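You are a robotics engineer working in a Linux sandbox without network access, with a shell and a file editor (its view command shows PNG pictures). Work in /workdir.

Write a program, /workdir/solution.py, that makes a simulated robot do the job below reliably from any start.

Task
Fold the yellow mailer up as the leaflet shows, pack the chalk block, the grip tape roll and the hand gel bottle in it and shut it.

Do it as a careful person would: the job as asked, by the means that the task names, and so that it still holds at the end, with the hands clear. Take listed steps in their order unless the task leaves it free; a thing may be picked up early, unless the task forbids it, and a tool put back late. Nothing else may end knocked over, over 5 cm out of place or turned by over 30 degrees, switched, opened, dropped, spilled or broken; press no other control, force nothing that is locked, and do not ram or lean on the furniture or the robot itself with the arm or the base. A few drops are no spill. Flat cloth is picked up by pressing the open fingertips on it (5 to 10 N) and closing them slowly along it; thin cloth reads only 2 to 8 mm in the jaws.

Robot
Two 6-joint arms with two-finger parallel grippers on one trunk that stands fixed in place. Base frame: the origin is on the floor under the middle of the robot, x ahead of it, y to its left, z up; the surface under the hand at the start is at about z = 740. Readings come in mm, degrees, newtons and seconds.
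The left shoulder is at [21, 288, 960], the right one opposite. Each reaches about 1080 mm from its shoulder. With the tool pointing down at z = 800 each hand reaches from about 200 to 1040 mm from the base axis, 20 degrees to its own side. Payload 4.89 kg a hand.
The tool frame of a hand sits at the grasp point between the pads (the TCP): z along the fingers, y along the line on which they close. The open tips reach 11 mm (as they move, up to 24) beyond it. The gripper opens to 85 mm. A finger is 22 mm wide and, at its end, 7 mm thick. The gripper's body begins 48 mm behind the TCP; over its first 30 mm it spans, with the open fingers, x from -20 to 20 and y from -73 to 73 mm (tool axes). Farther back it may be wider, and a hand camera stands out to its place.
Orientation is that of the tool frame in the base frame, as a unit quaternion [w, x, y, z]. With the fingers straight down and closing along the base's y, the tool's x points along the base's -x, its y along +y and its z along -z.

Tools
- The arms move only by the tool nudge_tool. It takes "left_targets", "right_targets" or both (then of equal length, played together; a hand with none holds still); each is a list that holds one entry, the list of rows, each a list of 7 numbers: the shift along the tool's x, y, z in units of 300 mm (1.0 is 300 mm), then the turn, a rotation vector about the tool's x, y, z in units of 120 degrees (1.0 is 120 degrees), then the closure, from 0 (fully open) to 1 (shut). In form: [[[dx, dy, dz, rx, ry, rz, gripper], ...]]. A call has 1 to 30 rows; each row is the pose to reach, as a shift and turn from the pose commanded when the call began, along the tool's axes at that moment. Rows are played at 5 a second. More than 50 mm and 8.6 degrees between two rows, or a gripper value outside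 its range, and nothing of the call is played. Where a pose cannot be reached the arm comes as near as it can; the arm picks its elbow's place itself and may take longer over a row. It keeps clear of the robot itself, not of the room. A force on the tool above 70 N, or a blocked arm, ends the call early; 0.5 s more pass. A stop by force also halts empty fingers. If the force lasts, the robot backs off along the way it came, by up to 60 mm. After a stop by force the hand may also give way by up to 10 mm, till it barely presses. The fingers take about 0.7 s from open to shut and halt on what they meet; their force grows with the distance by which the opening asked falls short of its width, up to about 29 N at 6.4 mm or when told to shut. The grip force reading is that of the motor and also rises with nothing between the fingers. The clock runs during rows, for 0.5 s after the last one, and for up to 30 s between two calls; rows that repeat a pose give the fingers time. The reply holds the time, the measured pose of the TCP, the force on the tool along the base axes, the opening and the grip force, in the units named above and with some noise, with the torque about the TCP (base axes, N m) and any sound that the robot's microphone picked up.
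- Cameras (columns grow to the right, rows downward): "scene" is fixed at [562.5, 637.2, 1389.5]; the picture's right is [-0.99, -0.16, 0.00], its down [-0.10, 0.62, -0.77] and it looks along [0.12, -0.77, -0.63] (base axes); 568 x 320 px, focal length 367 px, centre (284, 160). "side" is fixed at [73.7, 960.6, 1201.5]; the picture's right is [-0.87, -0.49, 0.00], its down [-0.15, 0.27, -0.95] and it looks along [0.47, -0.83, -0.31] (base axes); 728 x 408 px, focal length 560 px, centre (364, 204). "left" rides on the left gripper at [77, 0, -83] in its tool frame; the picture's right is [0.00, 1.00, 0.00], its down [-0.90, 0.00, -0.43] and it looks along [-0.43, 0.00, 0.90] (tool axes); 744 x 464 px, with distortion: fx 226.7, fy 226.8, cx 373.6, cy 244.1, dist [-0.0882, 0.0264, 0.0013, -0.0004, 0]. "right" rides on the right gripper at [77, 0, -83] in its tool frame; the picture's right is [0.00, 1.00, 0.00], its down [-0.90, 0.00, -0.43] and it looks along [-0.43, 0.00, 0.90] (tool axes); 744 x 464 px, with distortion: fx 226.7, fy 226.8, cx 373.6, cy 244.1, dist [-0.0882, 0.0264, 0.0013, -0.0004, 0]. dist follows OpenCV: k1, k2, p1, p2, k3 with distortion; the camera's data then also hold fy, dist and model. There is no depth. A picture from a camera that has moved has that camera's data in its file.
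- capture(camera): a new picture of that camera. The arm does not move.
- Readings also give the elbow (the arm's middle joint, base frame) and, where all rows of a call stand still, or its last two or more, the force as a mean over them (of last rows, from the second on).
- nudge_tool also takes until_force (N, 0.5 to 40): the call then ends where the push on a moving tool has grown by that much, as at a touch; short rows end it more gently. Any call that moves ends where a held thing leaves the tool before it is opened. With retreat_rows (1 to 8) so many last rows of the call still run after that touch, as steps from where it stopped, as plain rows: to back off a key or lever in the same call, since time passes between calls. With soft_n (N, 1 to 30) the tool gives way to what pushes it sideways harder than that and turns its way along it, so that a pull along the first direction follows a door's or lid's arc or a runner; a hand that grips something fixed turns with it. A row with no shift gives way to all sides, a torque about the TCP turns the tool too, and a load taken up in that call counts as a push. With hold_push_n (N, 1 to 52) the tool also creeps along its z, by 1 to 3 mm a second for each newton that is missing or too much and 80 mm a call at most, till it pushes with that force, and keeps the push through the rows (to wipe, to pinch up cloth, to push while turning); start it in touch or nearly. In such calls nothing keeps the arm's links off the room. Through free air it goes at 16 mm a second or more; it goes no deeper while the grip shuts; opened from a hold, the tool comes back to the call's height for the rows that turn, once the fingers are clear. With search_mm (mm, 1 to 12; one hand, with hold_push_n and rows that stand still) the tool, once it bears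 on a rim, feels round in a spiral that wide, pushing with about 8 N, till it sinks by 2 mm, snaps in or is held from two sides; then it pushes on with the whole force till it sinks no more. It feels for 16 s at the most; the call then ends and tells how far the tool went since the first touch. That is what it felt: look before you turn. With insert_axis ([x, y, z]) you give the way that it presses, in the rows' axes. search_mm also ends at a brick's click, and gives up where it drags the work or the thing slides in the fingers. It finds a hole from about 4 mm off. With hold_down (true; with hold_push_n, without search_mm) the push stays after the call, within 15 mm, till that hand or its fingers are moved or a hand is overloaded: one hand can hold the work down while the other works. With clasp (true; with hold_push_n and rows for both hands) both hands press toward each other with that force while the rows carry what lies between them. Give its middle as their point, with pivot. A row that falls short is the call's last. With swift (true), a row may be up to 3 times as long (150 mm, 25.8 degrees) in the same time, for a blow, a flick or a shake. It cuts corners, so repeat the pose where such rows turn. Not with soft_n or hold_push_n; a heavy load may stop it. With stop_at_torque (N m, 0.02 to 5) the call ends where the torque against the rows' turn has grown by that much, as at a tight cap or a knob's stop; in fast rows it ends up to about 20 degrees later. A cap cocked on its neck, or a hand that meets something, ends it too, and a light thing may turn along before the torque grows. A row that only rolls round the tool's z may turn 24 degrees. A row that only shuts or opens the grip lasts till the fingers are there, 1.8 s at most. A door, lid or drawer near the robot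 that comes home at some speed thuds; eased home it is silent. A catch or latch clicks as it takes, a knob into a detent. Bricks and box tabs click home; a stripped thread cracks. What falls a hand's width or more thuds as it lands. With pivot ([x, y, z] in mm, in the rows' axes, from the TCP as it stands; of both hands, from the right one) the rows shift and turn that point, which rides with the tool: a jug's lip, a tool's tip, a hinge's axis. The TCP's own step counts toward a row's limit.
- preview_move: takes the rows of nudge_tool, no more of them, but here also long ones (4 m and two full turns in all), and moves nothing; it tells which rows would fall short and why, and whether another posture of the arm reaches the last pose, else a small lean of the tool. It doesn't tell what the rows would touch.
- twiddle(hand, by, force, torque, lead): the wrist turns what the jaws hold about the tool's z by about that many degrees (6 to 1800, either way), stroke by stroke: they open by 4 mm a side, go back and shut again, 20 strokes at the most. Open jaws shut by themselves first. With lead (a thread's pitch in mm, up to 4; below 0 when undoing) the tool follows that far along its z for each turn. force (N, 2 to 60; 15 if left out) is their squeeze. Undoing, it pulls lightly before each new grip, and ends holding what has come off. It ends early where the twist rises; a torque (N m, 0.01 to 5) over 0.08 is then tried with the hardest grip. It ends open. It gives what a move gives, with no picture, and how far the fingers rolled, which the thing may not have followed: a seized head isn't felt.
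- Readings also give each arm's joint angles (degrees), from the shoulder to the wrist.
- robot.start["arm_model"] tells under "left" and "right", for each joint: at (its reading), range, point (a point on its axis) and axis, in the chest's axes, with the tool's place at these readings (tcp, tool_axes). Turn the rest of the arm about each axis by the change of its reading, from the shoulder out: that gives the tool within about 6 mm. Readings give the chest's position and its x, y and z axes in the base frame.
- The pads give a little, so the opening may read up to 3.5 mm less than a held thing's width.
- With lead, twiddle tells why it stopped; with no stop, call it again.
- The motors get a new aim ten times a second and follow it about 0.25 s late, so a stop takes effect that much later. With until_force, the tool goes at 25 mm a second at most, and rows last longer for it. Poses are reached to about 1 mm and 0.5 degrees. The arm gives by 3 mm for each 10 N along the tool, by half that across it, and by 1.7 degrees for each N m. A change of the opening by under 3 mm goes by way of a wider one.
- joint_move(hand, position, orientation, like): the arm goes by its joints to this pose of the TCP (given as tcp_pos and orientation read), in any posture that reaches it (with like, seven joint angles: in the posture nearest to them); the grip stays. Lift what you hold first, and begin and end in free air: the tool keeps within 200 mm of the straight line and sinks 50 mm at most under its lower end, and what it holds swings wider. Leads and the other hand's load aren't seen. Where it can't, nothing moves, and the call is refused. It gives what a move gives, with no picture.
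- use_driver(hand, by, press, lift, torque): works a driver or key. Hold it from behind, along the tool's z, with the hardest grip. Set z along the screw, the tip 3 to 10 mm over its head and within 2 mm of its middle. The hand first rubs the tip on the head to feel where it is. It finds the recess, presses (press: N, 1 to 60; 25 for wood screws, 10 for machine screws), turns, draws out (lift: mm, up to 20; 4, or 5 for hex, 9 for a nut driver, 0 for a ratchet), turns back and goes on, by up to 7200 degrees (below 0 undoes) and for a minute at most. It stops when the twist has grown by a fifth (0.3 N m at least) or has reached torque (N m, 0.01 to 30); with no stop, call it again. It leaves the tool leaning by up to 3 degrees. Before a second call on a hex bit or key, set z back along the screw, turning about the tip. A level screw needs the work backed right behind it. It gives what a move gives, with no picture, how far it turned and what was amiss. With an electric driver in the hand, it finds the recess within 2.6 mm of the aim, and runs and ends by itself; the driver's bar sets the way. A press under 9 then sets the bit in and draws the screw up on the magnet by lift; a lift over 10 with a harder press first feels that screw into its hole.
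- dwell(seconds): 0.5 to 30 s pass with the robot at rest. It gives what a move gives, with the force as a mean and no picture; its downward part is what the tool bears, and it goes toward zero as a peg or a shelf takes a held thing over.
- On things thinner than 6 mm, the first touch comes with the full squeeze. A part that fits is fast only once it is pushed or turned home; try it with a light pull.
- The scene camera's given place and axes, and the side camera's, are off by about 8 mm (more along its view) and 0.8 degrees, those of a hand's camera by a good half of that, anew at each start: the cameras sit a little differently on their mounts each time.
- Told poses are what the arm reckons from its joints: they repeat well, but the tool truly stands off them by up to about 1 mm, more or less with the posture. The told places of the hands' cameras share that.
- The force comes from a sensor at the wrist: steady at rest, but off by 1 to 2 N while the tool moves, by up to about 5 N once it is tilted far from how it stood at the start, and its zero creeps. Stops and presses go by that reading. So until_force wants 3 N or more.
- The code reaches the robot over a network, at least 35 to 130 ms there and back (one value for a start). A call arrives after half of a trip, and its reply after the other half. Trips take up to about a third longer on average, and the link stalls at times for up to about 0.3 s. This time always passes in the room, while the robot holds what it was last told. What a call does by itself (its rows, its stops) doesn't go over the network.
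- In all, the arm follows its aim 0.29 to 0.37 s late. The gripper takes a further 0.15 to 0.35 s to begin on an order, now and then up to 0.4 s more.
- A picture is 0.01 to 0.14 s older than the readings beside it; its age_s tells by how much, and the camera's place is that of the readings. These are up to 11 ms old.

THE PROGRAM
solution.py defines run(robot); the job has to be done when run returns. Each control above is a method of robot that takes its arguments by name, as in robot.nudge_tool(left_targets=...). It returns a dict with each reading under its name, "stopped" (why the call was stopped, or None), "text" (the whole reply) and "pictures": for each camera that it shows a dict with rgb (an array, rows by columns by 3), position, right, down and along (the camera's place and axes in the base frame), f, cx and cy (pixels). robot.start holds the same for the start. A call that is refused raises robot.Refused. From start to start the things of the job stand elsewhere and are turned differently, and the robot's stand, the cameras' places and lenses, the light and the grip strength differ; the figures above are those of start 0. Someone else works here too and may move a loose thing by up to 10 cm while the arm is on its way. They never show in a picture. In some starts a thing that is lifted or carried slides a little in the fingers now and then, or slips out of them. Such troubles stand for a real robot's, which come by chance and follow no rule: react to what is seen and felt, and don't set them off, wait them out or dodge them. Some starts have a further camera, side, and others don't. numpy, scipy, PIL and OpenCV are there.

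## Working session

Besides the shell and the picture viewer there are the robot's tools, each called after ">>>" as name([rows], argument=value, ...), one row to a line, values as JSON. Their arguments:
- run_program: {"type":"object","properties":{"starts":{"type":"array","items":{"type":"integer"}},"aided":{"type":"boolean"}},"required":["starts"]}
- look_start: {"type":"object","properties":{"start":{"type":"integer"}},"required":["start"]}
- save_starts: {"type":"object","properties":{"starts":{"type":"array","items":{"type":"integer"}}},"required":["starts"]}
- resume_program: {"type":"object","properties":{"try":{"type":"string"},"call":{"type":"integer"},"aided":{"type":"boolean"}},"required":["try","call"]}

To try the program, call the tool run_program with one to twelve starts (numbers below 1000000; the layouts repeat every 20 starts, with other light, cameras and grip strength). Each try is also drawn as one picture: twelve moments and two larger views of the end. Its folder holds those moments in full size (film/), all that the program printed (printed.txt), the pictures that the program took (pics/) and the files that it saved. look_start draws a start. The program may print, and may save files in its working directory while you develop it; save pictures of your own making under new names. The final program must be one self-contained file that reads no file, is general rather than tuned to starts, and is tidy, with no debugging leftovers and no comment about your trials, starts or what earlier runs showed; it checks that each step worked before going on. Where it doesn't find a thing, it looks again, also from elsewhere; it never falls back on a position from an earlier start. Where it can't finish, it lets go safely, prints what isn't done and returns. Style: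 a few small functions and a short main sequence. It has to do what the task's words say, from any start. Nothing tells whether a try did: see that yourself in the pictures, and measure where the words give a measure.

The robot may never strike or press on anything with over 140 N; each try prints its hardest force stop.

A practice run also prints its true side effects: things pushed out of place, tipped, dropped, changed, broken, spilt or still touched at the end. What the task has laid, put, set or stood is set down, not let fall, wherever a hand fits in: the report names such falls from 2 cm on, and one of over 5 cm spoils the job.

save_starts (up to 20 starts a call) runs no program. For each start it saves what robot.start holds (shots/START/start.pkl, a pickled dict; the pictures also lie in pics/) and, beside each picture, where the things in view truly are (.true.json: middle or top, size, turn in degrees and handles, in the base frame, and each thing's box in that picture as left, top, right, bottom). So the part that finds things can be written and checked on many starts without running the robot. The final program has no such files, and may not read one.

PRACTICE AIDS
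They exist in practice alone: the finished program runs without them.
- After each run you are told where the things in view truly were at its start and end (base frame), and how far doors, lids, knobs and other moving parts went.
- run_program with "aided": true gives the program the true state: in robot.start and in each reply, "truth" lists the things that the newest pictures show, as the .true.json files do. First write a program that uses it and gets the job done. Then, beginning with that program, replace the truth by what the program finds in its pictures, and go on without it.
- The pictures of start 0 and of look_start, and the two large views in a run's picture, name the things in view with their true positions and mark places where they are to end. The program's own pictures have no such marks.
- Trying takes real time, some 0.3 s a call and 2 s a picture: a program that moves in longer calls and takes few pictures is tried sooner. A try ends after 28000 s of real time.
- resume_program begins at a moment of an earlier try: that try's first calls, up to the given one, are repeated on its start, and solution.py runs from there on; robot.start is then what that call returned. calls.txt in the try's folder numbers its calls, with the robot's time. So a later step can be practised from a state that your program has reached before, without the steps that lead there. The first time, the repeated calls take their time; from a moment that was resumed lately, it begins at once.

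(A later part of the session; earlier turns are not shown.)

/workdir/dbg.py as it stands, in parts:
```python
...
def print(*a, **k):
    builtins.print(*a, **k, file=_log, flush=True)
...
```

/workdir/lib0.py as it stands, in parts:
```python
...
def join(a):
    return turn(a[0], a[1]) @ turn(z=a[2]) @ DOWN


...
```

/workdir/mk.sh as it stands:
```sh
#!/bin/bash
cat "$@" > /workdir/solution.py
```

```bash
cd /workdir; cat arms.py; sed -n 190,232p runs/058_start219/calls.txt | tr '\n' ';'; rm -f tmp/c/*; for n in 247_left 248_right 255_right 264_left 271_right 300_left 301_right; do cp runs/058_start219/pics/$n.png tmp/c/; done; ./sheet 'tmp/c/*.png' 3 520
```

```text
import collections
import contextlib
import re

import cv2
import numpy as np
from scipy.optimize import least_squares
from scipy.spatial.transform import Rotation

HANDS = ('left', 'right')
SIDE = {'left': -1, 'right': 1}
OTHER = {'left': 'right', 'right': 'left'}
SHOULDER = {'left': (60.0, 420.0), 'right': (60.0, -420.0)}
TABLE = 740.0
DOWN = np.diag([-1.0, 1.0, -1.0])


class Failed(Exception):
    """A step did not work and cannot be put right."""


def sind(a):
    return np.sin(np.radians(a))


def cosd(a):
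    return np.cos(np.radians(a))


def unit(v):
    return np.asarray(v, float) / max(np.linalg.norm(v), 1e-9)


def turn(x=0.0, y=0.0, z=0.0):
    return Rotation.from_rotvec(np.radians([x, y, z])).as_matrix()


def wrap(angle, period=360.0):
    return (angle + period / 2) % period - period / 2


# ---------------------------------------------------------------- arms
# A hand pose is [x, y, z, lean about x, lean about y, roll, gap]: the point between the ends of the
# fingers, the turn from "fingers down, camera toward the robot", and the opening, in the base frame.

def axes(pose):
    return turn(pose[3], pose[4]) @ turn(z=pose[5]) @ DOWN


def finger_length(gap):
    """How far the finger ends stand beyond the TCP."""
    return np.sqrt(57.5 ** 2 - (gap / 2 - 5.5) ** 2) - 33.4


def tcp(pose):
    return pose[:3] - finger_length(pose[6]) * axes(pose)[:, 2]


def resting(pose):
    """The pose raised so that the lowest corner of the fingers has its height."""
    slope = np.abs(axes(pose)[2])
    return shifted(pose, z=11 * slope[0] + (pose[6] / 2 + 7) * slope[1])


def shifted(pose, x=0.0, y=0.0, z=0.0):
    return pose + [x, y, z, 0, 0, 0, 0]


def lifted(pose, height):
    """The pose at least that high over the table."""
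    return shifted(pose, z=max(0.0, TABLE + height - pose[2]))


def opened(pose, gap):
    return np.r_[pose[:6], gap]


def in_reach(hand, pose):
    """The pose, leaning more toward the shoulder if the arm would otherwise be at full stretch."""
    away = (pose[:3] - 240 * axes(pose)[:, 2])[:2] - SHOULDER[hand]
    excess = np.linalg.norm(away) + (pose[2] - TABLE) ** 2 / 1300 - 915
    lean = np.degrees(np.arcsin(np.clip(excess / 220, 0, 0.7))) * unit(away)
    return pose + [0, 0, 0, lean[1], -lean[0], 0, 0]


def steps(start, waypoints, mm):
    """Rows through the waypoints, short enough for nudge_tool."""
    rows = []
    for goal in waypoints:
        change = goal - start
        n = int(np.ceil(max(np.linalg.norm(change[:3]) / mm, np.linalg.norm(change[3:6]) / 7.5, 1)))
        rows += [start + change * k / n for k in range(1, n + 1)]
        start = goal
    return rows


class Arms:
    """Plays paths of hand poses and keeps track of the poses last commanded."""

    def __init__(self, robot):
        self.robot, self.reply, self.heard = robot, robot.start, ''
        self.pose = {hand: self.measured(hand) for hand in HANDS}
        self.camera = {hand: dict(mount=np.zeros(6), table=np.full(3, 128.0)) for hand in HANDS}

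    def look(self, *hands):
        return [View(self.robot.capture(camera=hand)['pictures'][hand], self.camera[hand]) for hand in hands]

    def measured(self, hand):
        w, x, y, z = self.reply[hand + '_orientation']
        frame = Rotation.from_quat([x, y, z, w]).as_matrix()
        up = -frame[:, 2]
        lean = unit(np.cross([0, 0, 1], up)) * np.degrees(np.arccos(np.clip(up[2], -1, 1)))
        flat = turn(*lean).T @ frame @ DOWN
        gap = np.clip(self.reply[hand + '_grip_width'], 0, 85)
        end = np.array(self.reply[hand + '_tcp_pos']) - finger_length(gap) * up
        return np.r_[end, lean[:2], np.degrees(np.arctan2(flat[1, 0], flat[0, 0])), gap]

    def force(self, hand):
        return np.array(self.reply.get(hand + '_mean force', self.reply[hand + '_wrist_force']))

    def rows(self, hand, path, mm):
        return steps(self.pose[hand], [in_reach(hand, pose) for pose in path], mm)

    def play(self, paths, **options):
        """Plays up to 30 rows for one or both hands; tells whether all of them were reached."""
        targets = {}
        for hand, rows in paths.items():
            origin, frame = tcp(self.pose[hand]), axes(self.pose[hand])
            targets[hand + '_targets'] = [[
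                np.r_[frame.T @ (tcp(p) - origin) / 300,
                      np.degrees(Rotation.from_matrix(frame.T @ axes(p)).as_rotvec()) / 120,
                      np.clip(1 - p[6] / 85, 0, 1)].tolist() for p in rows]]
            self.pose[hand] = rows[-1]
        self.reply = self.robot.nudge_tool(**targets, **options)
        self.heard += ''.join(re.findall(r'heard: .*', self.reply['text']))
        halted = HANDS if 'the measured one' in self.reply['text'] else paths if self.reply['stopped'] else ()
        astray = [hand for hand in HANDS if hand in halted or hand + ' hand out of reach' in self.reply['text']]
        for hand in astray:
            self.pose[hand] = opened(self.measured(hand), self.pose[hand][6])
        return not astray

    def move(self, paths, mm=40, still=0):
        """Takes the hands through their waypoints at `mm` a row, then rests for `still` rows."""
        rows = {hand: self.rows(hand, [*path] + [path[-1]] * still, mm) for hand, path in paths.items()}
        while any(rows.values()):
            done = min(30, max(map(len, rows.values())))
            if not self.play({hand: (r + r[-1:] * done)[:done] for hand, r in rows.items() if r}):
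                reason = self.reply['stopped'] or 'a pose is out of reach'
                if 'left the tool' not in reason:
                    raise Failed(reason)
                done = int(re.search(r'row (\d+)', reason).group(1)) - 1
                rows = {hand: r and r[:done] + steps(self.pose[hand], r[done:] or r[-1:], mm) for hand, r in rows.items()}
            rows = {hand: r[done:] for hand, r in rows.items()}

    def touch(self, hand, path, force):
        """Follows the path slowly till the hand meets something; tells whether it did."""
        return not self.play({hand: self.rows(hand, path, 5)[:30]}, until_force=force)

    def wait(self, seconds):
        self.reply = self.robot.dwell(seconds=seconds)


class Frame:
    """The mailer's own axes: X along it, Y toward the lid, origin under the middle of its bottom."""

    def __init__(self, x, y, yaw):
        self.place, self.origin, self.yaw, self.axes = np.array([x, y, yaw]), np.array([x, y, TABLE]), yaw, turn(z=yaw)

    def point(self, p):
        return self.origin + np.asarray(p, float) @ self.axes.T

    def local(self, p):
        return (np.asarray(p, float) - self.origin) @ self.axes

    def pose(self, hand, x, y, z, out=0.0, back=0.0, roll=0.0, gap=0.0):
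        """A hand pose; x, the lean `out` and the roll count toward the hand's own side."""
        s = SIDE[hand]
        lean = self.axes @ [-back, s * out, 0]
        return np.r_[self.point([s * x, y, z]), lean[:2], wrap(self.yaw + 90) + s * roll, gap]

190 431.8 s nudge_tool;191 434.3 s nudge_tool;192 436.7 s nudge_tool;193 436.7 s capture;194 441.6 s nudge_tool;195 441.6 s capture;196 445.0 s nudge_tool;197 447.1 s nudge_tool;198 450.6 s nudge_tool;199 452.1 s nudge_tool;200 452.2 s capture;201 452.3 s capture;202 454.6 s nudge_tool;203 455.8 s nudge_tool;204 458.0 s nudge_tool;205 460.6 s nudge_tool;206 464.7 s nudge_tool;207 464.8 s capture;208 467.9 s nudge_tool;209 467.9 s capture;210 468.0 s capture;211 471.0 s nudge_tool;212 473.5 s nudge_tool;213 475.6 s nudge_tool;214 482.4 s nudge_tool;215 484.1 s nudge_tool;216 488.2 s nudge_tool;217 488.3 s capture;218 491.2 s nudge_tool;219 494.0 s nudge_tool;220 496.5 s nudge_tool;221 499.2 s nudge_tool;222 505.9 s nudge_tool;223 507.7 s nudge_tool;224 511.8 s nudge_tool;225 511.9 s capture;226 516.4 s nudge_tool;227 518.5 s nudge_tool;228 524.9 s nudge_tool;229 528.4 s nudge_tool;230 531.5 s nudge_tool;231 531.6 s capture;232 535.9 s nudge_tool;
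```

View /workdir/tmp/sheet.png

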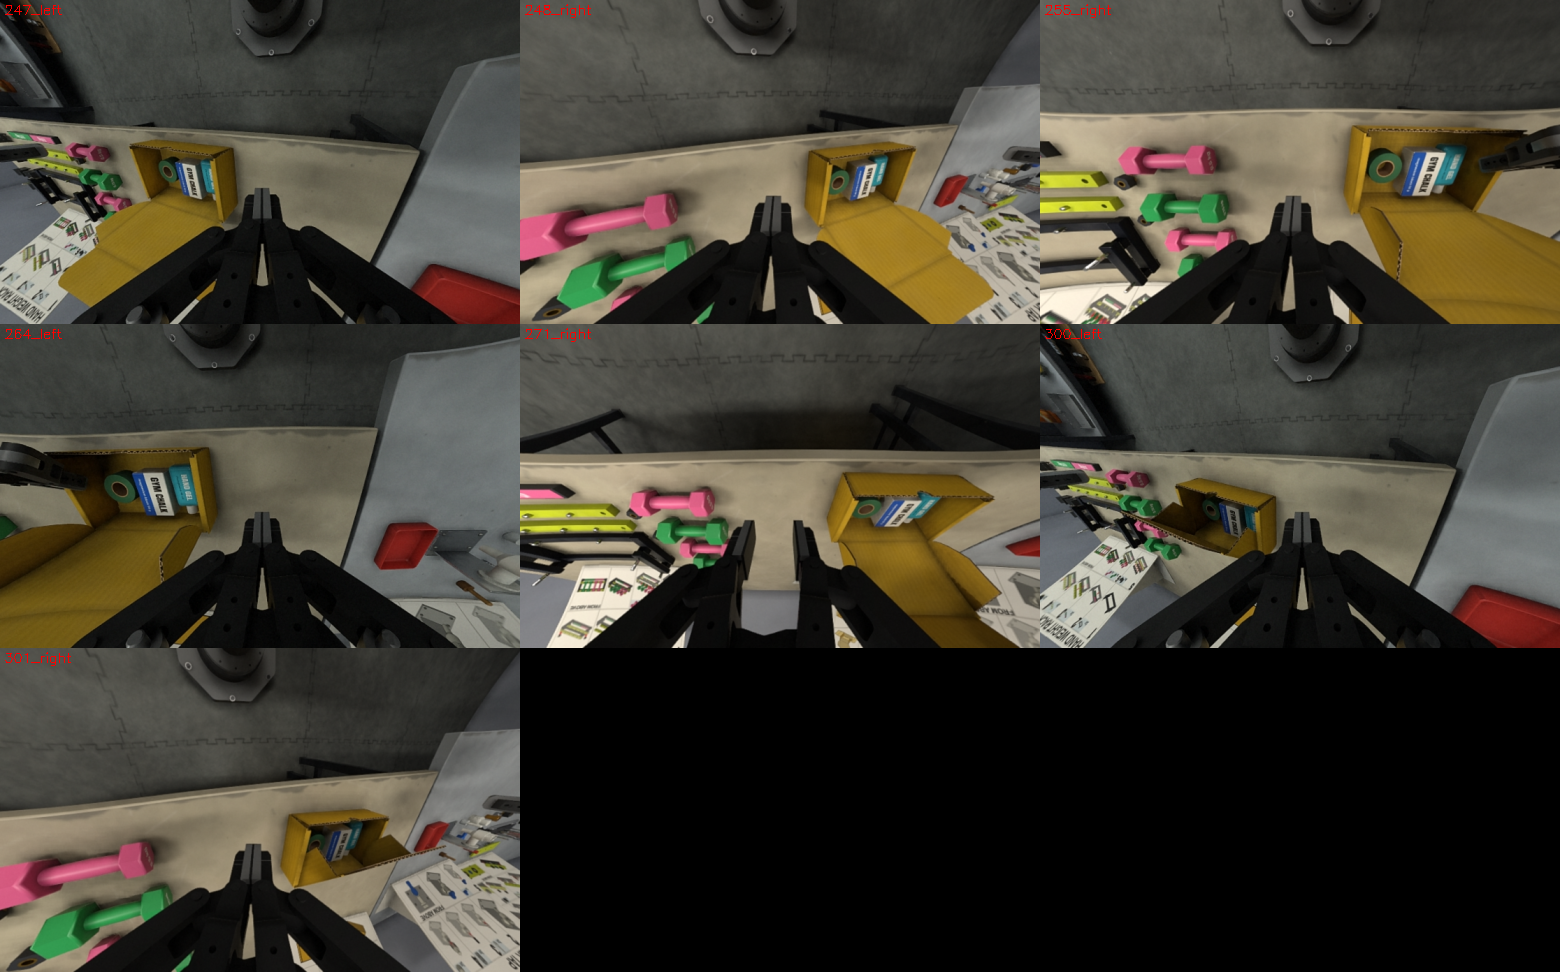

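```bash
cd /workdir; ./mk.sh $(cat parts.txt) dbg.py main.py; python3 -c "import ast;ast.parse(open('solution.py').read())"; cat lt
```

```text
#!/bin/bash
# lt RUN N [width]: tail of a log without the angles that rarely matter
grep -v -E "^ \[|^route|calibrated|notches" runs/$1/log.txt | tail -${2:-10} | sed -E 's/ (lfear|rfear|lbear|rbear|lowall|rowall|llwing|rlwing|tflap)=-?[0-9]+//g; s/\.0([],])/\1/g; s/ +/ /g' | cut -c1-${3:-230}
```

>>> run_program(starts=[219], aided=true)

```text
start 219: the program ran to its end; ended at 607 s after 268 calls; force stops 0; side effects: none; picture: runs/059_start219/film.png
truly, at the start (base frame, mm): yellow mailer middle [686.0, 163.0, 741.0], turned -105.0 degrees; chalk block middle [589.0, -209.0, 755.0], turned 42.0 degrees; yellow mailer inside top [690.0, 162.0, 743.0], turned -105.0 degrees; grip tape roll middle [752.0, -199.0, 752.0], turned 11.0 degrees; hand gel bottle middle [831.0, -114.0, 751.0], turned -8.0 degrees; yellow mailer front wall middle [603.0, 186.0, 741.0], turned to 0.0 degrees (shut 90.0, open 0.0); vinyl hand weight middle [644.0, -340.0, 764.0], turned 0.0 degrees; yellow mailer left front ear middle [636.0, 302.0, 741.0], turned to -0.0 degrees (shut 90.0, open 0.0); vinyl hand weight middle [732.0, -340.0, 761.0], turned 0.0 degrees; yellow mailer left outer wall middle [720.0, 284.0, 741.0], turned to -0.0 degrees (shut 90.0, open 0.0); vinyl hand weight middle [556.0, -340.0, 761.0], turned 0.0 degrees; yellow mailer right front ear middle [572.0, 69.0, 741.0], turned to -0.0 degrees (shut 90.0, open 0.0); yellow mailer left wall top middle [728.0, 314.0, 741.0], turned to 0.0 degrees (shut 90.0, open 0.0); yellow mailer back wall middle [770.0, 140.0, 741.0], turned to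 -0.0 degrees (shut 90.0, open 0.0); vinyl hand weight middle [820.0, -340.0, 764.0], turned 0.0 degrees; yellow mailer right outer wall middle [653.0, 41.0, 741.0], turned to -0.0 degrees (shut 90.0, open 0.0)
truly, at the end (base frame, mm): yellow mailer middle [608.0, 63.0, 741.0], turned -93.0 degrees; chalk block middle [616.0, 72.0, 758.0], turned -3.0 degrees; yellow mailer inside top [612.0, 62.0, 743.0], turned -93.0 degrees; grip tape roll middle [601.0, 12.0, 755.0], turned 80.0 degrees; hand gel bottle middle [616.0, 122.0, 754.0], turned -1.0 degrees; yellow mailer right lid wing middle [608.0, -25.0, 815.0], turned to 88.7 degrees (shut 90.0, open 0.0); yellow mailer tuck flap middle [561.0, 65.0, 879.0], turned to 0.8 degrees (shut 90.0, open 0.0); yellow mailer left lid wing middle [618.0, 150.0, 815.0], turned to 87.9 degrees (shut 90.0, open 0.0); yellow mailer right wall top middle [603.0, -33.0, 797.0], turned to 86.0 degrees (shut 90.0, open 0.0); yellow mailer left wall top middle [613.0, 158.0, 797.0], turned to 87.9 degrees (shut 90.0, open 0.0); yellow mailer right front ear middle [568.0, -31.0, 770.0], turned to 89.5 degrees (shut 90.0, open 0.0); yellow mailer left front ear middle [578.0, 159.0, 770.0], turned to 89.5 degrees (shut 90.0, open 0.0); yellow mailer right outer wall middle [602.0, -36.0, 769.0], turned to 89.5 degrees (shut 90.0, open 0.0); yellow mailer right inner wall middle [603.0, -29.0, 770.0], turned to 93.3 degrees (shut 90.0, open 0.0); yellow mailer left outer wall middle [613.0, 161.0, 769.0], turned to 89.4 degrees (shut 90.0, open 0.0); yellow mailer left inner wall middle [613.0, 154.0, 770.0], turned to 91.4 degrees (shut 90.0, open 0.0)
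truly, parts that move: yellow mailer front wall turns from 90 (shut) to 0 (open) degrees: 0 at the start, 0 to 147.3 on the way, 85.8 at the end; yellow mailer left front ear turns from 90 (shut) to 0 (open) degrees: -0 at the start, -30.1 to 146.1 on the way, 89.5 at the end; yellow mailer left outer wall turns from 90 (shut) to 0 (open) degrees: -0 at the start, -0 to 90.5 on the way, 89.4 at the end; yellow mailer right front ear turns from 90 (shut) to 0 (open) degrees: -0 at the start, -30.1 to 146.9 on the way, 89.5 at the end; yellow mailer left wall top turns from 90 (shut) to 0 (open) degrees: 0 at the start, 0 to 98.3 on the way, 87.9 at the end; yellow mailer back wall turns from 90 (shut) to 0 (open) degrees: -0 at the start, -0.3 to 145.4 on the way, 83.9 at the end; yellow mailer right outer wall turns from 90 (shut) to 0 (open) degrees: -0 at the start, -0.2 to 90.5 on the way, 89.5 at the end; yellow mailer right back ear turns from 90 (shut) to 0 (open) degrees: 0 at the start, -21.7 to 144.5 on the way, 89.5 at the end
```

```bash
cd /workdir; cp good_058.py solution.py; tail -42 runs/059_start219/log.txt | sed -E 's/ (lfear|rfear|lbear|rbear|lowall|rowall|liwall|riwall|lwtop|rwtop)=-?[0-9]+//g; s/\.0([],])/\1/g; s/ +/ /g' | cut -c1-200; echo; d=$(ls -d runs/054* | head -1); grep -A28 'tuck gripped' $d/log.txt | sed -E 's/ (lfear|rfear|lbear|rbear|lowall|rowall|liwall|riwall|lwtop|rwtop)=-?[0-9]+//g; s/\.0([],])/\1/g; s/ +/ /g' | cut -c1-200
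```

```text
#204 over t461 | r [ 49 -12 84] d[-0.1 -0.5 -0.5] F[ 0.8 0. -0.1] g50 | bwall=86 fwall=86 [568, 59, 741] -90.0
 #206: stopped in row 7 (right hand): the force on the tool changed by as much as was asked; the commanded pose now lies on the row's line, as far along as the tool got
#206 down t464 | r [49 -3 7] d[0. 0. 0.] F[0.2 0.4 0.2] g50 | bwall=86 fwall=86 [568, 59, 741] -90.0
lies hand gel bottle [-61.5 5.9 0. ] [575.3 119.7 2.9 85. 40. 22. ] ([573, 118, 754], 3.0)
lies chalk block [-13.2 10. 0. ] [579.1 71.3 0.5 75. 50. 30. ] ([577, 70, 758], 0.0)
lies grip tape roll [47.8 -2.1 0. ] [566.8 10.4 113.8 51. 51. 25. ] ([565, 9, 755], 82.0)
#212 seen [568.8 61.2 -89.9] 121 [1.8 2.2 0.1]
#214 wall gripped t480 | l [-95 -16 42] d[ 0.3 -0.1 0.3] F[ 0. -1.7 0.8] g10 | bwall=86 fwall=86 lid=-1 [567, 60, 742] -90.0
#217 wing t490 | r [ 62 42 110] d[ 0.4 -1.2 -1. ] F[ 2.2 -2.4 -2.2] g0 | fwall=86 lid=-4 rlwing=155 [571, 62, 742] -88.0
#218 wing released t494 | r [180 -21 139] d[-0.4 -0.8 -0.8] F[ 0.9 0.3 -0.6] g0 | bwall=91 fwall=86 lid=-1 rlwing=89 [568, 61, 742] -90.0
#222 wall gripped t503 | r [ 95 -16 41] d[-0.1 0.2 -1.3] F[ 1. -1.1 -1.4] g10 | bwall=91 fwall=86 lid=-1 rlwing=89 [569, 62, 741] -90.0
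#225 wing t514 | l [-62 43 111] d[-0.6 -0.9 0.3] F[-2.4 -2.5 0.7] g0 | fwall=86 llwing=153 lid=-4 rlwing=89 [572, 60, 742] -92.0
#226 wing released t518 | l [-180 -20 141] d[-0.2 -0.5 0.7] F[-0.5 -0.2 0.1] g0 | bwall=91 fwall=86 llwing=88 lid=-1 rlwing=89 [570, 61, 742] -90.0
#229 tuck gripped t525 | l [-45 65 185] d[ 0.1 -1. 0. ] F[-0.1 -1.3 -0.1] g3 | bwall=91 fwall=86 llwing=88 lid=-4 rlwing=89 tflap=3 [570, 61, 742] -90.0
#230 tuck bent t531 | l [-45 52 175] d[ 0.5 -0.8 0.2] F[-1.6 -4. 0.8] g3 | bwall=90 fwall=86 llwing=88 lid=-3 rlwing=89 tflap=78 [570, 61, 741] -90.0
#231 tuck released t535 | l [-45 24 220] d[ 0.1 -0.7 -0.2] F[-0.4 -1. 0. ] g24 | bwall=90 fwall=86 llwing=88 lid=-1 rlwing=89 tflap=41 [569, 61, 742] -91.0
#233 seen [572.6 63.9 -90.6] 77 [3.6 2.9 0.4]
#236 wall pressed t546 | r [103 0 56] d[-0.1 3. 10.2] F[-1.5 1.2 23.8] g0 | bwall=90 fwall=86 llwing=88 lid=-1 rlwing=89 tflap=41 [569, 61, 741] -91.0
#238 (-3, 40, -8) t552 | l [ 25 76 198] d[-0.2 -0.9 0.1] F[-0.2 0.2 0.3] g44 | bwall=90 fwall=86 llwing=88 lid=-1 rlwing=89 tflap=40 [569, 61, 741] -91.0
#239 (6, 43, -8) t554 | l [ 25 51 193] d[ 0.1 -0.9 0.7] F[-0.1 0.7 0.9] g44 | bwall=90 fwall=86 llwing=88 lid=4 rlwing=89 tflap=40 [569, 61, 741] -91.0
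#240 (12, 50, -8) t556 | l [ 25 33 184] d[ 0.2 -1. 0.8] F[-0. 1.4 2. ] g44 | bwall=90 fwall=86 llwing=88 lid=10 rlwing=89 tflap=48 [569, 61, 741] -91.0
#241 (16, 62, -8) t558 | l [ 25 22 173] d[ 0.1 -0.5 1.5] F[-1.6 -0.3 3.3] g45 | bwall=91 fwall=86 llwing=88 lid=13 rlwing=89 tflap=62 [569, 62, 741] -91.0
#242 (19, 76, -8) t560 | l [ 25 15 162] d[ 0. -0.8 2. ] F[0.2 0. 5.1] g45 | bwall=91 fwall=86 llwing=88 lid=16 rlwing=89 tflap=77 [569, 62, 741] -91.0
#243 (21, 90, -10) t561 | l [ 25 12 151] d[ 0.1 -1. 1.8] F[-0.2 -0.7 6. ] g45 | bwall=91 fwall=86 llwing=88 lid=18 rlwing=89 tflap=92 [569, 62, 741] -91.0
#244 (23, 100, -11) t563 | l [ 25 11 144] d[ 0. -1.2 2.5] F[-0.6 -1.6 6.1] g45 | bwall=91 fwall=86 llwing=88 lid=20 rlwing=89 tflap=102 [569, 62, 741] -91.0
#245 (35, 100, 1) t565 | l [ 25 -4 131] d[-0.3 -0.9 2.4] F[-0.4 -2.3 4. ] g45 | bwall=91 fwall=86 llwing=88 lid=31 rlwing=89 tflap=107 [569, 62, 741] -91.0
#246 (50, 100, 16) t567 | l [ 25 -20 110] d[-0.4 -1.1 1.4] F[ 0.1 -1.5 2.3] g45 | bwall=91 fwall=86 llwing=88 lid=40 rlwing=89 tflap=112 [569, 62, 741] -91.0
#247 (60, 100, 26) t570 | l [ 24 -25 99] d[-0.6 1.7 5.2] F[-0.3 6.4 5.3] g56 | bwall=91 fwall=86 llwing=88 lid=43 rlwing=89 tflap=98 [569, 62, 741] -91.0
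#248 (69, 100, 35) t572 | l [ 24 -31 86] d[-0.6 0.1 6.9] F[-0.3 3.8 9.7] g56 | bwall=91 fwall=86 llwing=88 lid=53 rlwing=89 tflap=98 [569, 62, 741] -90.0
#249 (71, 31, 31) t573 | l [ 25 -34 85] d[-0.4 -2.4 11.1] F[-2.8 -6.3 17.1] g60 | bwall=91 fwall=86 llwing=88 lid=54 rlwing=89 tflap=92 [569, 62, 741] -90.0
#250 (75, 35, 21) t575 | l [ 25 -35 84] d[-0.3 -3.3 14. ] F[ -4.4 -10. 18.9] g67 | bwall=84 fwall=86 llwing=88 lid=64 rlwing=89 tflap=76 [569, 62, 741] -90.0
#251 (79, 37, 12) t577 | l [ 25 -35 86] d[-0.3 -2.9 17.9] F[ -5.5 -12.3 20.5] g80 | bwall=84 fwall=86 llwing=88 lid=64 rlwing=89 tflap=67 [569, 62, 741] -91.0
#252 (83, 37, 3) t578 | l [ 25 -35 90] d[-0.5 -1.6 23.7] F[ -5.9 -13.9 26.7] g87 | bwall=84 fwall=86 llwing=88 lid=63 rlwing=89 tflap=58 [570, 62, 741] -91.0
 #253: stopped in row 4 (left hand): the held thing left the tool; the commanded pose is now the measured one
#254 (87, 34, -4) t582 | l [ 25 -37 64] d[-0.5 -0.4 -0. ] F[-0.1 -2.5 1.6] g44 | fwall=86 lid=94 rlwing=89 tflap=-35 [606, 60, 741] -93.0
#255 (90.5, 30, -8) t584 | l [ 24 -41 59] d[-0.7 -0.1 -0.8] F[ 0.2 -0.3 1.9] g44 | fwall=86 lid=97 rlwing=89 tflap=-32 [606, 60, 741] -93.0
#257 shut t598 | l [ 25 -29 103] d[-0.1 -0.1 0.1] F[-0.2 -0.7 1.4] g44 | fwall=86 llwing=88 lid=75 rlwing=89 tflap=-7 [610, 61, 741] -92.0
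#261 seen [610.1 65.2 -93. ] 107 [ 2.1 2.2 -0. ]
sticks out 0.0696 7918
sticks out 0.089 8392
Not done: the mailer is not shut; the lid is not shut with its wings and tuck inside.
#263 failed t603 | l [-194 -116 130] d[-0.2 -0.5 -0.2] F[-0.2 -0.1 1.9] g0 | r [206 -99 130] d[-0.4 0.2 -0. ] F[-0.5 -0.2 -0.5] g0 | llwing=88 rlwing=89 [608, 63, 741] -93.0
```

```bash
cd /workdir; ls -d runs/05[34]*; for d in runs/053* runs/054*; do echo $d; grep -E 'tuck released|wall pressed|\((23|35|50|60|69|71), ' $d/log.txt -h | python3 -c "
import sys,re
o=[]
for l in sys.stdin:
    g=lambda k:(re.search(r'\b'+k+r'=(-?\d+)',l) or [0,'?'])[1]
    o.append('b%s l%s t%s g%s'%(g('bwall'),g('lid'),g('tflap'),(re.search(r' g(\d+)',l) or [0,'?'])[1]))
print(' | '.join(o))"; grep -B1 'wall pressed' $d/log.txt | head -1; done
```

```text
runs/053_start60
runs/053_start61
runs/053_start62
runs/053_start63
runs/053_start64
runs/053_start65
runs/053_start66
runs/053_start68
runs/053_start72
runs/053_start74
runs/053_start77
runs/053_start78
runs/054_start64
runs/053_start60
b90 l-1 t40 g24 | b90 l-1 t40 g0 | b91 l20 t98 g45 | b91 l31 t104 g45 | b91 l46 t107 g45 | b91 l57 t109 g45 | b91 l66 t109 g45
#248 seen [566.4  19.9 -90. ] 77 [ 2.4  1.9 -0. ]
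runs/053_start61
b90 l-1 t40 g24 | b90 l-1 t40 g0 | b91 l21 t99 g45 | b91 l33 t102 g45 | b91 l48 t105 g45 | b91 l59 t105 g45 | b91 l68 t106 g45
#242 seen [678.3 117.5 -90.4] 77 [ 1.3  1.5 -0.4]
runs/053_start62
b90 l-1 t41 g24 | b90 l-1 t41 g0 | b91 l19 t101 g45 | b91 l29 t106 g45 | b91 l40 t111 g45 | b91 l50 t112 g46 | b91 l60 t112 g46
#231 seen [569.4 204.5 -89.6] 77 [0.4 2.5 0.4]
runs/053_start63
b90 l-1 t41 g24 | b90 l-1 t41 g0 | b91 l19 t100 g45 | b91 l31 t105 g44 | b91 l46 t110 g44 | b91 l56 t112 g44 | b91 l64 t112 g44
#249 seen [572.8 138.6 -90.2] 77 [ 0.8  0.6 -0.2]
runs/053_start64
b91 l-1 t41 g24 | b91 l-1 t41 g0 | b91 l20 t99 g46 | b91 l32 t104 g45 | b91 l44 t109 g45 | b91 l52 t111 g45 | b91 l62 t111 g45
#236 seen [571.9  41.9 -89.6] 78 [0.9 0.9 0.4]
runs/053_start65
b90 l-1 t41 g24 | b90 l-1 t41 g0 | b91 l21 t102 g45 | b91 l33 t107 g45 | b91 l48 t111 g45 | b91 l58 t111 g44 | b91 l68 t112 g44
#244 seen [623.8 159.7 -90.2] 77 [ 1.8  1.7 -0.2]
runs/053_start66
b90 l-1 t41 g24 | b90 l-1 t41 g0 | b91 l19 t101 g45 | b91 l30 t106 g44 | b91 l41 t110 g45 | b91 l51 t111 g45 | b91 l61 t112 g45
#251 seen [624.2 157.5 -91.3] 77 [ 2.2 -0.5 -0.3]
runs/053_start68
b90 l-1 t41 g24 | b90 l-1 t41 g0 | b91 l20 t102 g45 | b91 l32 t107 g44 | b91 l48 t110 g44 | b91 l57 t112 g44 | b91 l66 t112 g44
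#232 seen [565.9 184.1 -90.2] 77 [ 1.9  2.1 -0.2]
runs/053_start72
b91 l-1 t41 g24 | b91 l-1 t41 g0 | b91 l21 t99 g45 | b91 l33 t103 g45 | b91 l46 t107 g45 | b91 l54 t108 g45 | b91 l63 t108 g45
#240 seen [673.4  58.2 -88.9] 78 [1.4 1.2 0.1]
runs/053_start74
b90 l-1 t41 g24 | b90 l-1 t41 g0 | b91 l20 t100 g45 | b91 l32 t105 g44 | b91 l43 t110 g44 | b91 l52 t111 g45 | b91 l62 t111 g46
#239 seen [564.6  43.1 -90.5] 77 [ 2.6  2.1 -0.5]
runs/053_start77
b90 l-1 t41 g24 | b90 l-1 t41 g0 | b91 l19 t101 g45 | b91 l31 t106 g45 | b91 l41 t110 g44 | b91 l51 t112 g45 | b91 l61 t112 g46
#231 seen [674.3  17.2 -90.5] 77 [ 2.3  2.2 -0.5]
runs/053_start78

runs/054_start64
b91 l20 t101 g46 | b91 l32 t104 g46 | b91 l44 t109 g45 | b91 l52 t110 g46 | b91 l62 t111 g45 | b91 l65 t109 g45
```

```bash
cd /workdir; cat see.py | head -220
```

```text
# ---------------------------------------------------------------- seeing
class View:
    """A hand camera's picture. `camera` holds the error of its mount and the colour that it gives to the table."""

    def __init__(self, picture, camera):
        self.picture, self.camera = picture, camera
        self.axes = np.array([picture['right'], picture['down'], picture['along']])

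    def project(self, points, mount=None):
        mount = self.camera['mount'] if mount is None else mount
        p = self.picture
        local = ((points - p['position']) @ self.axes.T - mount[:3]) @ turn(*mount[3:])
        depth = np.maximum(local[..., 2], 5.0)
        x, y = local[..., 0] / depth, local[..., 1] / depth
        k1, k2, p1, p2, k3 = p.get('dist', [0] * 5)
        r2 = np.minimum(x * x + y * y, 9.0)
        gain = 1 + k1 * r2 + k2 * r2 ** 2 + k3 * r2 ** 3
        return np.stack([(x * gain + 2 * p1 * x * y + p2 * (r2 + 2 * x * x)) * p['f'] + p['cx'] - 0.5,
                         (y * gain + p1 * (r2 + 2 * y * y) + 2 * p2 * x * y) * p.get('fy', p['f']) + p['cy'] - 0.5], -1)

    def colours(self, points):
        """Red, green and blue at a grid of points, with the table as 1; 0 outside the picture."""
        pixels = self.project(points).astype(np.float32)
        rgb = cv2.remap(self.picture['rgb'].astype(np.float32), pixels, None, cv2.INTER_LINEAR)
        return np.moveaxis(rgb / self.camera['table'], -1, 0)


def grid(x, y, z, step):
    """Points of a level patch that spans the ranges x and y."""
    xs, ys = np.meshgrid(np.arange(*x, step), np.arange(*y, step), indexing='ij')
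    return np.stack([xs, ys, np.full(xs.shape, TABLE + z)], -1).astype(float)


def yellow(r, g, b):
    return (b < 0.62 * np.minimum(r, g)) & (r > 0.8 * g) & (r < 1.6 * g) & (g > 0.15)


def outline(corners, z):
    """Points along a line that runs anticlockwise round the mailer's right half, and along its mirror image, with their normals."""
    points, normals = [], []
    for a, b in zip(np.array(corners[:-1], float), np.array(corners[1:], float)):
        length = np.linalg.norm(b - a)
        if length > 9:
            n = int(length / 4)
            points += [[*p, z] for p in np.linspace(a, b, n + 2)[1:-1]]
            normals += [[(b - a)[1] / length, (a - b)[0] / length, 0]] * n
    return np.array([np.vstack([v, np.array(v) * [-1, 1, 1]]) for v in (points, normals)])


PANEL = [(160, -56), (212.7, -53), (212.7, -42), (214.8, -39), (214.8, -23), (212.7, -19), (212.7, 19), (214.8, 23), (214.8, 39),
         (212.7, 42), (212.7, 53), (160, 56)]
BLANK = outline([(13, -113.8), (94, -113.8), (95, -111.7), (124, -109.8), (149.4, -96.2), (149.4, -65), (153, -60), *PANEL, (153, 60),
                 (149.3, 65), (149.3, 96), (124, 109.7), (119, 114), (113, 120), (108.3, 126.7), (119, 140.5), (132.6, 165), (132.6, 205.5),
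                 (86.5, 221.8), (82.2, 229), (82.2, 258), (76.4, 271.6), (72, 274), (64, 277), (0, 277)], 2.8)
PANELS = outline([(112, -60), (153, -60), *PANEL, (153, 60), (112, 60)], 2.8)
FOOT = outline([(0, -60.4), (96, -60.4), (99.7, -58), (99.7, 60)], 0.5)


def search_outline(views, shape, x, y, yaws, step=4):
    """The place [x, y, yaw] within the ranges at which the shape has yellow on its inner side only."""
    reach = int(np.linalg.norm(shape[0], axis=1).max() / step) + 5
    patch = grid((x[0] - reach * step, x[1] + reach * step), (y[0] - reach * step, y[1] + reach * step), shape[0, 0, 2], step)
    seen = 0
    for view in views:
        r, g, b = view.colours(patch)
        seen = seen + np.where(yellow(r, g, b), 1.0, -1.0 * (g > 0.3)).astype(np.float32)
    best = []
    for yaw in yaws:
        pattern = np.zeros((2 * reach + 1, 2 * reach + 1), np.float32)
        for distance in (-12, -6, 6, 12):
            cells = np.rint((shape[0] + distance * shape[1]) @ turn(z=yaw).T / step).astype(int) + reach
            np.add.at(pattern, (cells[:, 0], cells[:, 1]), -np.sign(distance))
        score = cv2.matchTemplate(seen, pattern, cv2.TM_CCORR)
        i, j = np.unravel_index(score.argmax(), score.shape)
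        best.append((score[i, j], *patch[i + reach, j + reach, :2], yaw))
    return np.array(max(best)[1:])


def search_near(views, shape, place):
    x, y, yaw = place
    return search_outline(views, shape, (x - 120, x + 120), (y - 120, y + 120), np.arange(yaw - 45, yaw + 46, 3))


def edges(view, shape, box, reach):
    """The points of the shape near which the yellow ends, with the pixels where it does and the way across the edge there."""
    points, normals = box.point(shape[0]), shape[1] @ box.axes.T
    offsets = np.arange(-reach - 3, reach + 3.1, 0.5)
    r, g, b = view.colours(points[:, None] + offsets[:, None] * normals[:, None])
    fall = np.maximum(-np.gradient((r + g) / 2 - b, axis=1), 0)
    is_yellow = yellow(r, g, b)
    ends = is_yellow[:, :-12] & ~is_yellow[:, 12:] & (g[:, 12:] > 0.02)
    peak = (fall[:, 6:-6] * ends).argmax(1) + 6
    weight = fall ** 2 * (np.abs(np.arange(len(offsets)) - peak[:, None]) <= 5)
    found = points + ((weight @ offsets) / (weight.sum(1) + 1e-9))[:, None] * normals
    pixels = view.project(found)
    way = view.project(found + np.cross([0, 0, 1], normals)) - pixels
    across = way[:, ::-1] * [1, -1] / np.maximum(np.linalg.norm(way, axis=1), 1e-9)[:, None]
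    good = ends.any(1)
    return shape[0][good], pixels[good], across[good]


def fit_outline(views, shape, place, cameras=()):
    """Refines the mailer's place, and the mounts of the given cameras; also tells which of the shape's points agree."""
    def errors(values):
        box = Frame(*values[:3])
        mounts = {id(camera): values[3 + 6 * k:9 + 6 * k] for k, camera in enumerate(cameras)}
        return np.concatenate([((view.project(box.point(points), mounts.get(id(view.camera))) - pixels) * across).sum(1)
                               for view, (points, pixels, across) in zip(views, found)])

    values = np.concatenate([place, *(camera['mount'] for camera in cameras)])
    firmness = np.r_[0.02, 0.02, 0.05, np.tile([0.1] * 3 + [0.4] * 3, len(cameras))]
    prior = np.r_[place, np.zeros(6 * len(cameras))]
    for reach in (14, 8, 4, 3):
        found = [edges(view, shape, Frame(*values[:3]), reach) for view in views]
        values = least_squares(lambda v: np.r_[errors(v), firmness * (v - prior)], values, loss='cauchy', f_scale=reach / 6).x
        for k, camera in enumerate(cameras):
            camera['mount'] = values[3 + 6 * k:9 + 6 * k]
    return values[:3], np.vstack([points for points, _, _ in found])[np.abs(errors(values)) < 1.0]


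def balance(view, box):
    """Takes the colour of the table round the flat blank as the camera's unit."""
    around = view.colours(box.point(BLANK[0] + 25 * BLANK[1])[None])[:, 0].T
    around = around[(around[:, 1] > 0.6 * np.percentile(around[:, 1], 80)) & ~yellow(*around.T)]
    view.camera['table'] = view.camera['table'] * np.median(around, axis=0)


def table_edges(views, place):
    """Where the table ends toward the robot (x) and on the left (y)."""
    def border(patch):
        """The first row of the patch that is table."""
        rise = 0
        for view in views:
            r, g, b = view.colours(patch)
            bare = ~yellow(r, g, b) & (r > 0.03)
            rise = rise + (np.clip(r[4:] - r[:-4], 0, 0.5) * bare[4:] * bare[:-4]).sum(1)
        return patch[rise.argmax() + 2, 0]

    x, y = place[:2]
    front = border(grid((x - 380, x - 40), (y - 400, y + 150), 0, 1))[0] - 1.5
    return front, border(grid((front + 10, front + 250), (y + 100, y + 450), 0, 1).swapaxes(0, 1)[::-1])[1]


def block(xs, ys, zs, chamfer=0.0):
    return np.array([(x - np.sign(x) * chamfer * k, y - np.sign(y) * chamfer * (1 - k), z) for x in xs for y in ys for z in zs for k in (0, 1)])


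def turquoise(r, g, b):
    return (r < 0.62 * g) & (b > 1.05 * g) & (b < 1.6 * g)


def blue(r, g, b):
    return (r < 0.9 * g) & (b > 1.5 * g)


def green(r, g, b):
    return (r < 0.76 * g) & (b > 0.62 * g) & (b < 1.05 * g)


def white(least):
    return lambda r, g, b: (b > least * r) & (b < 1.45 * r) & (g > 0.45)


# The ways in which an item may show, the usual one first: its length, width and height as it lies, a test for a colour, the
# corners of the part that has this colour (in the box the card tints its sides), and a white spot that tells its ends apart.
Looks = collections.namedtuple('Looks', 'size colour solid spot', defaults=[None])
RIM = [(25.5 * cosd(a), 25.5 * sind(a)) for a in range(0, 360, 15)]
LOOKS = {
    'hand gel bottle': [Looks((85, w, h), turquoise, block((-42, 25), (-w / 2, w / 2), (low, h - 3), w / 11), ((31, 38), (-3, 4), h / 2 + 6))
                        for w, h in ((40, 22), (22, 40)) for low in (4, h - 6)],
    'chalk block': [Looks((75, 50, 30), blue, block((-37, 37), (-25, -6), (30,)), ((-33, 34), (-3, 24), 30)),
                    *(Looks((75, w, h), white(least), block((-37, 37), (-w / 2, w / 2), (low, h)))
                      for w, h in ((50, 30), (30, 50)) for least, low in ((1.06, 3), (1.12, h), (0.9, h)))],
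    'grip tape roll': [*(Looks((51, 51, 25), green, np.array([(x, y, z) for x, y in RIM for z in (low, 25)])) for low in (1, 24)),
                       Looks((51, 25, 51), green, np.array([(x, y, z + 25.5) for x, z in RIM for y in (-12, 12)]))]}
WAYS = np.array([(cosd(a), sind(a)) for a in range(0, 360, 10)]).T


def fit_item(view, looks, blob):
    """Lays the item's coloured part, as the camera would see it, over the points of a blob: (misfit, item)."""
    eye = view.picture['position'] + view.camera['mount'][:3] @ view.axes
    extent = (blob[:, :2] @ WAYS).max(0)

    def errors(v):
        rays = Frame(*v[:3]).point(looks.solid) - eye
        return ((eye + rays * (blob[0, 2] - eye[2]) / rays[:, 2:])[:, :2] @ WAYS).max(0) + v[3] - extent

    def whiteness(fit):
        r, _, b = view.colours(Frame(*fit.x[:3]).point(grid(*looks.spot, 2) - [0, 0, TABLE]))
        return np.percentile(np.minimum(b, 1.2 * r), 82)

    long = np.linalg.eigh(np.cov(blob[:, :2].T))[1][:, 1]
    yaws = np.degrees(np.arctan2(long[1], long[0])) + np.array([0, 180] if looks.spot else [0, 60, 120])
    fits = [least_squares(errors, [*blob[:, :2].mean(0), yaw, 0], diff_step=1e-4) for yaw in yaws]
    fit = max(fits, key=whiteness if looks.spot else lambda f: -f.cost)
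    misfit = np.sqrt(np.mean(fit.fun ** 2)) + abs(fit.x[3]) / 2
    slant = np.linalg.norm(fit.x[:2] - eye[:2]) / (eye[2] - TABLE)
    return (misfit + 2 * slant if misfit < 3 else np.inf), np.r_[fit.x[:3], looks.size]


def spot_item(views, name, x, y):
    """The item as [x, y, yaw, length, width, height] within these ranges; None if no view shows it whole."""
    fits = [(np.inf, None)]
    for view in views:
        for looks in LOOKS[name]:
            patch = grid(x, y, looks.size[2], 1.0)
            r, g, b = view.colours(patch)
            mask = cv2.morphologyEx((looks.colour(r, g, b) & (g > 0.22)).astype(np.uint8), cv2.MORPH_OPEN, np.ones((3, 3)))
            count, labels, stats, _ = cv2.connectedComponentsWithStats(cv2.morphologyEx(mask, cv2.MORPH_CLOSE, np.ones((5, 5))))
            found = [fit_item(view, looks, patch[labels == k]) for k in range(1, count) if 700 < stats[k, 4] < 6000]
            fits += [(misfit + 1.5 * (looks.size != LOOKS[name][0].size), item) for misfit, item in found]
    return min(fits, key=lambda fit: fit[0])[1]
```

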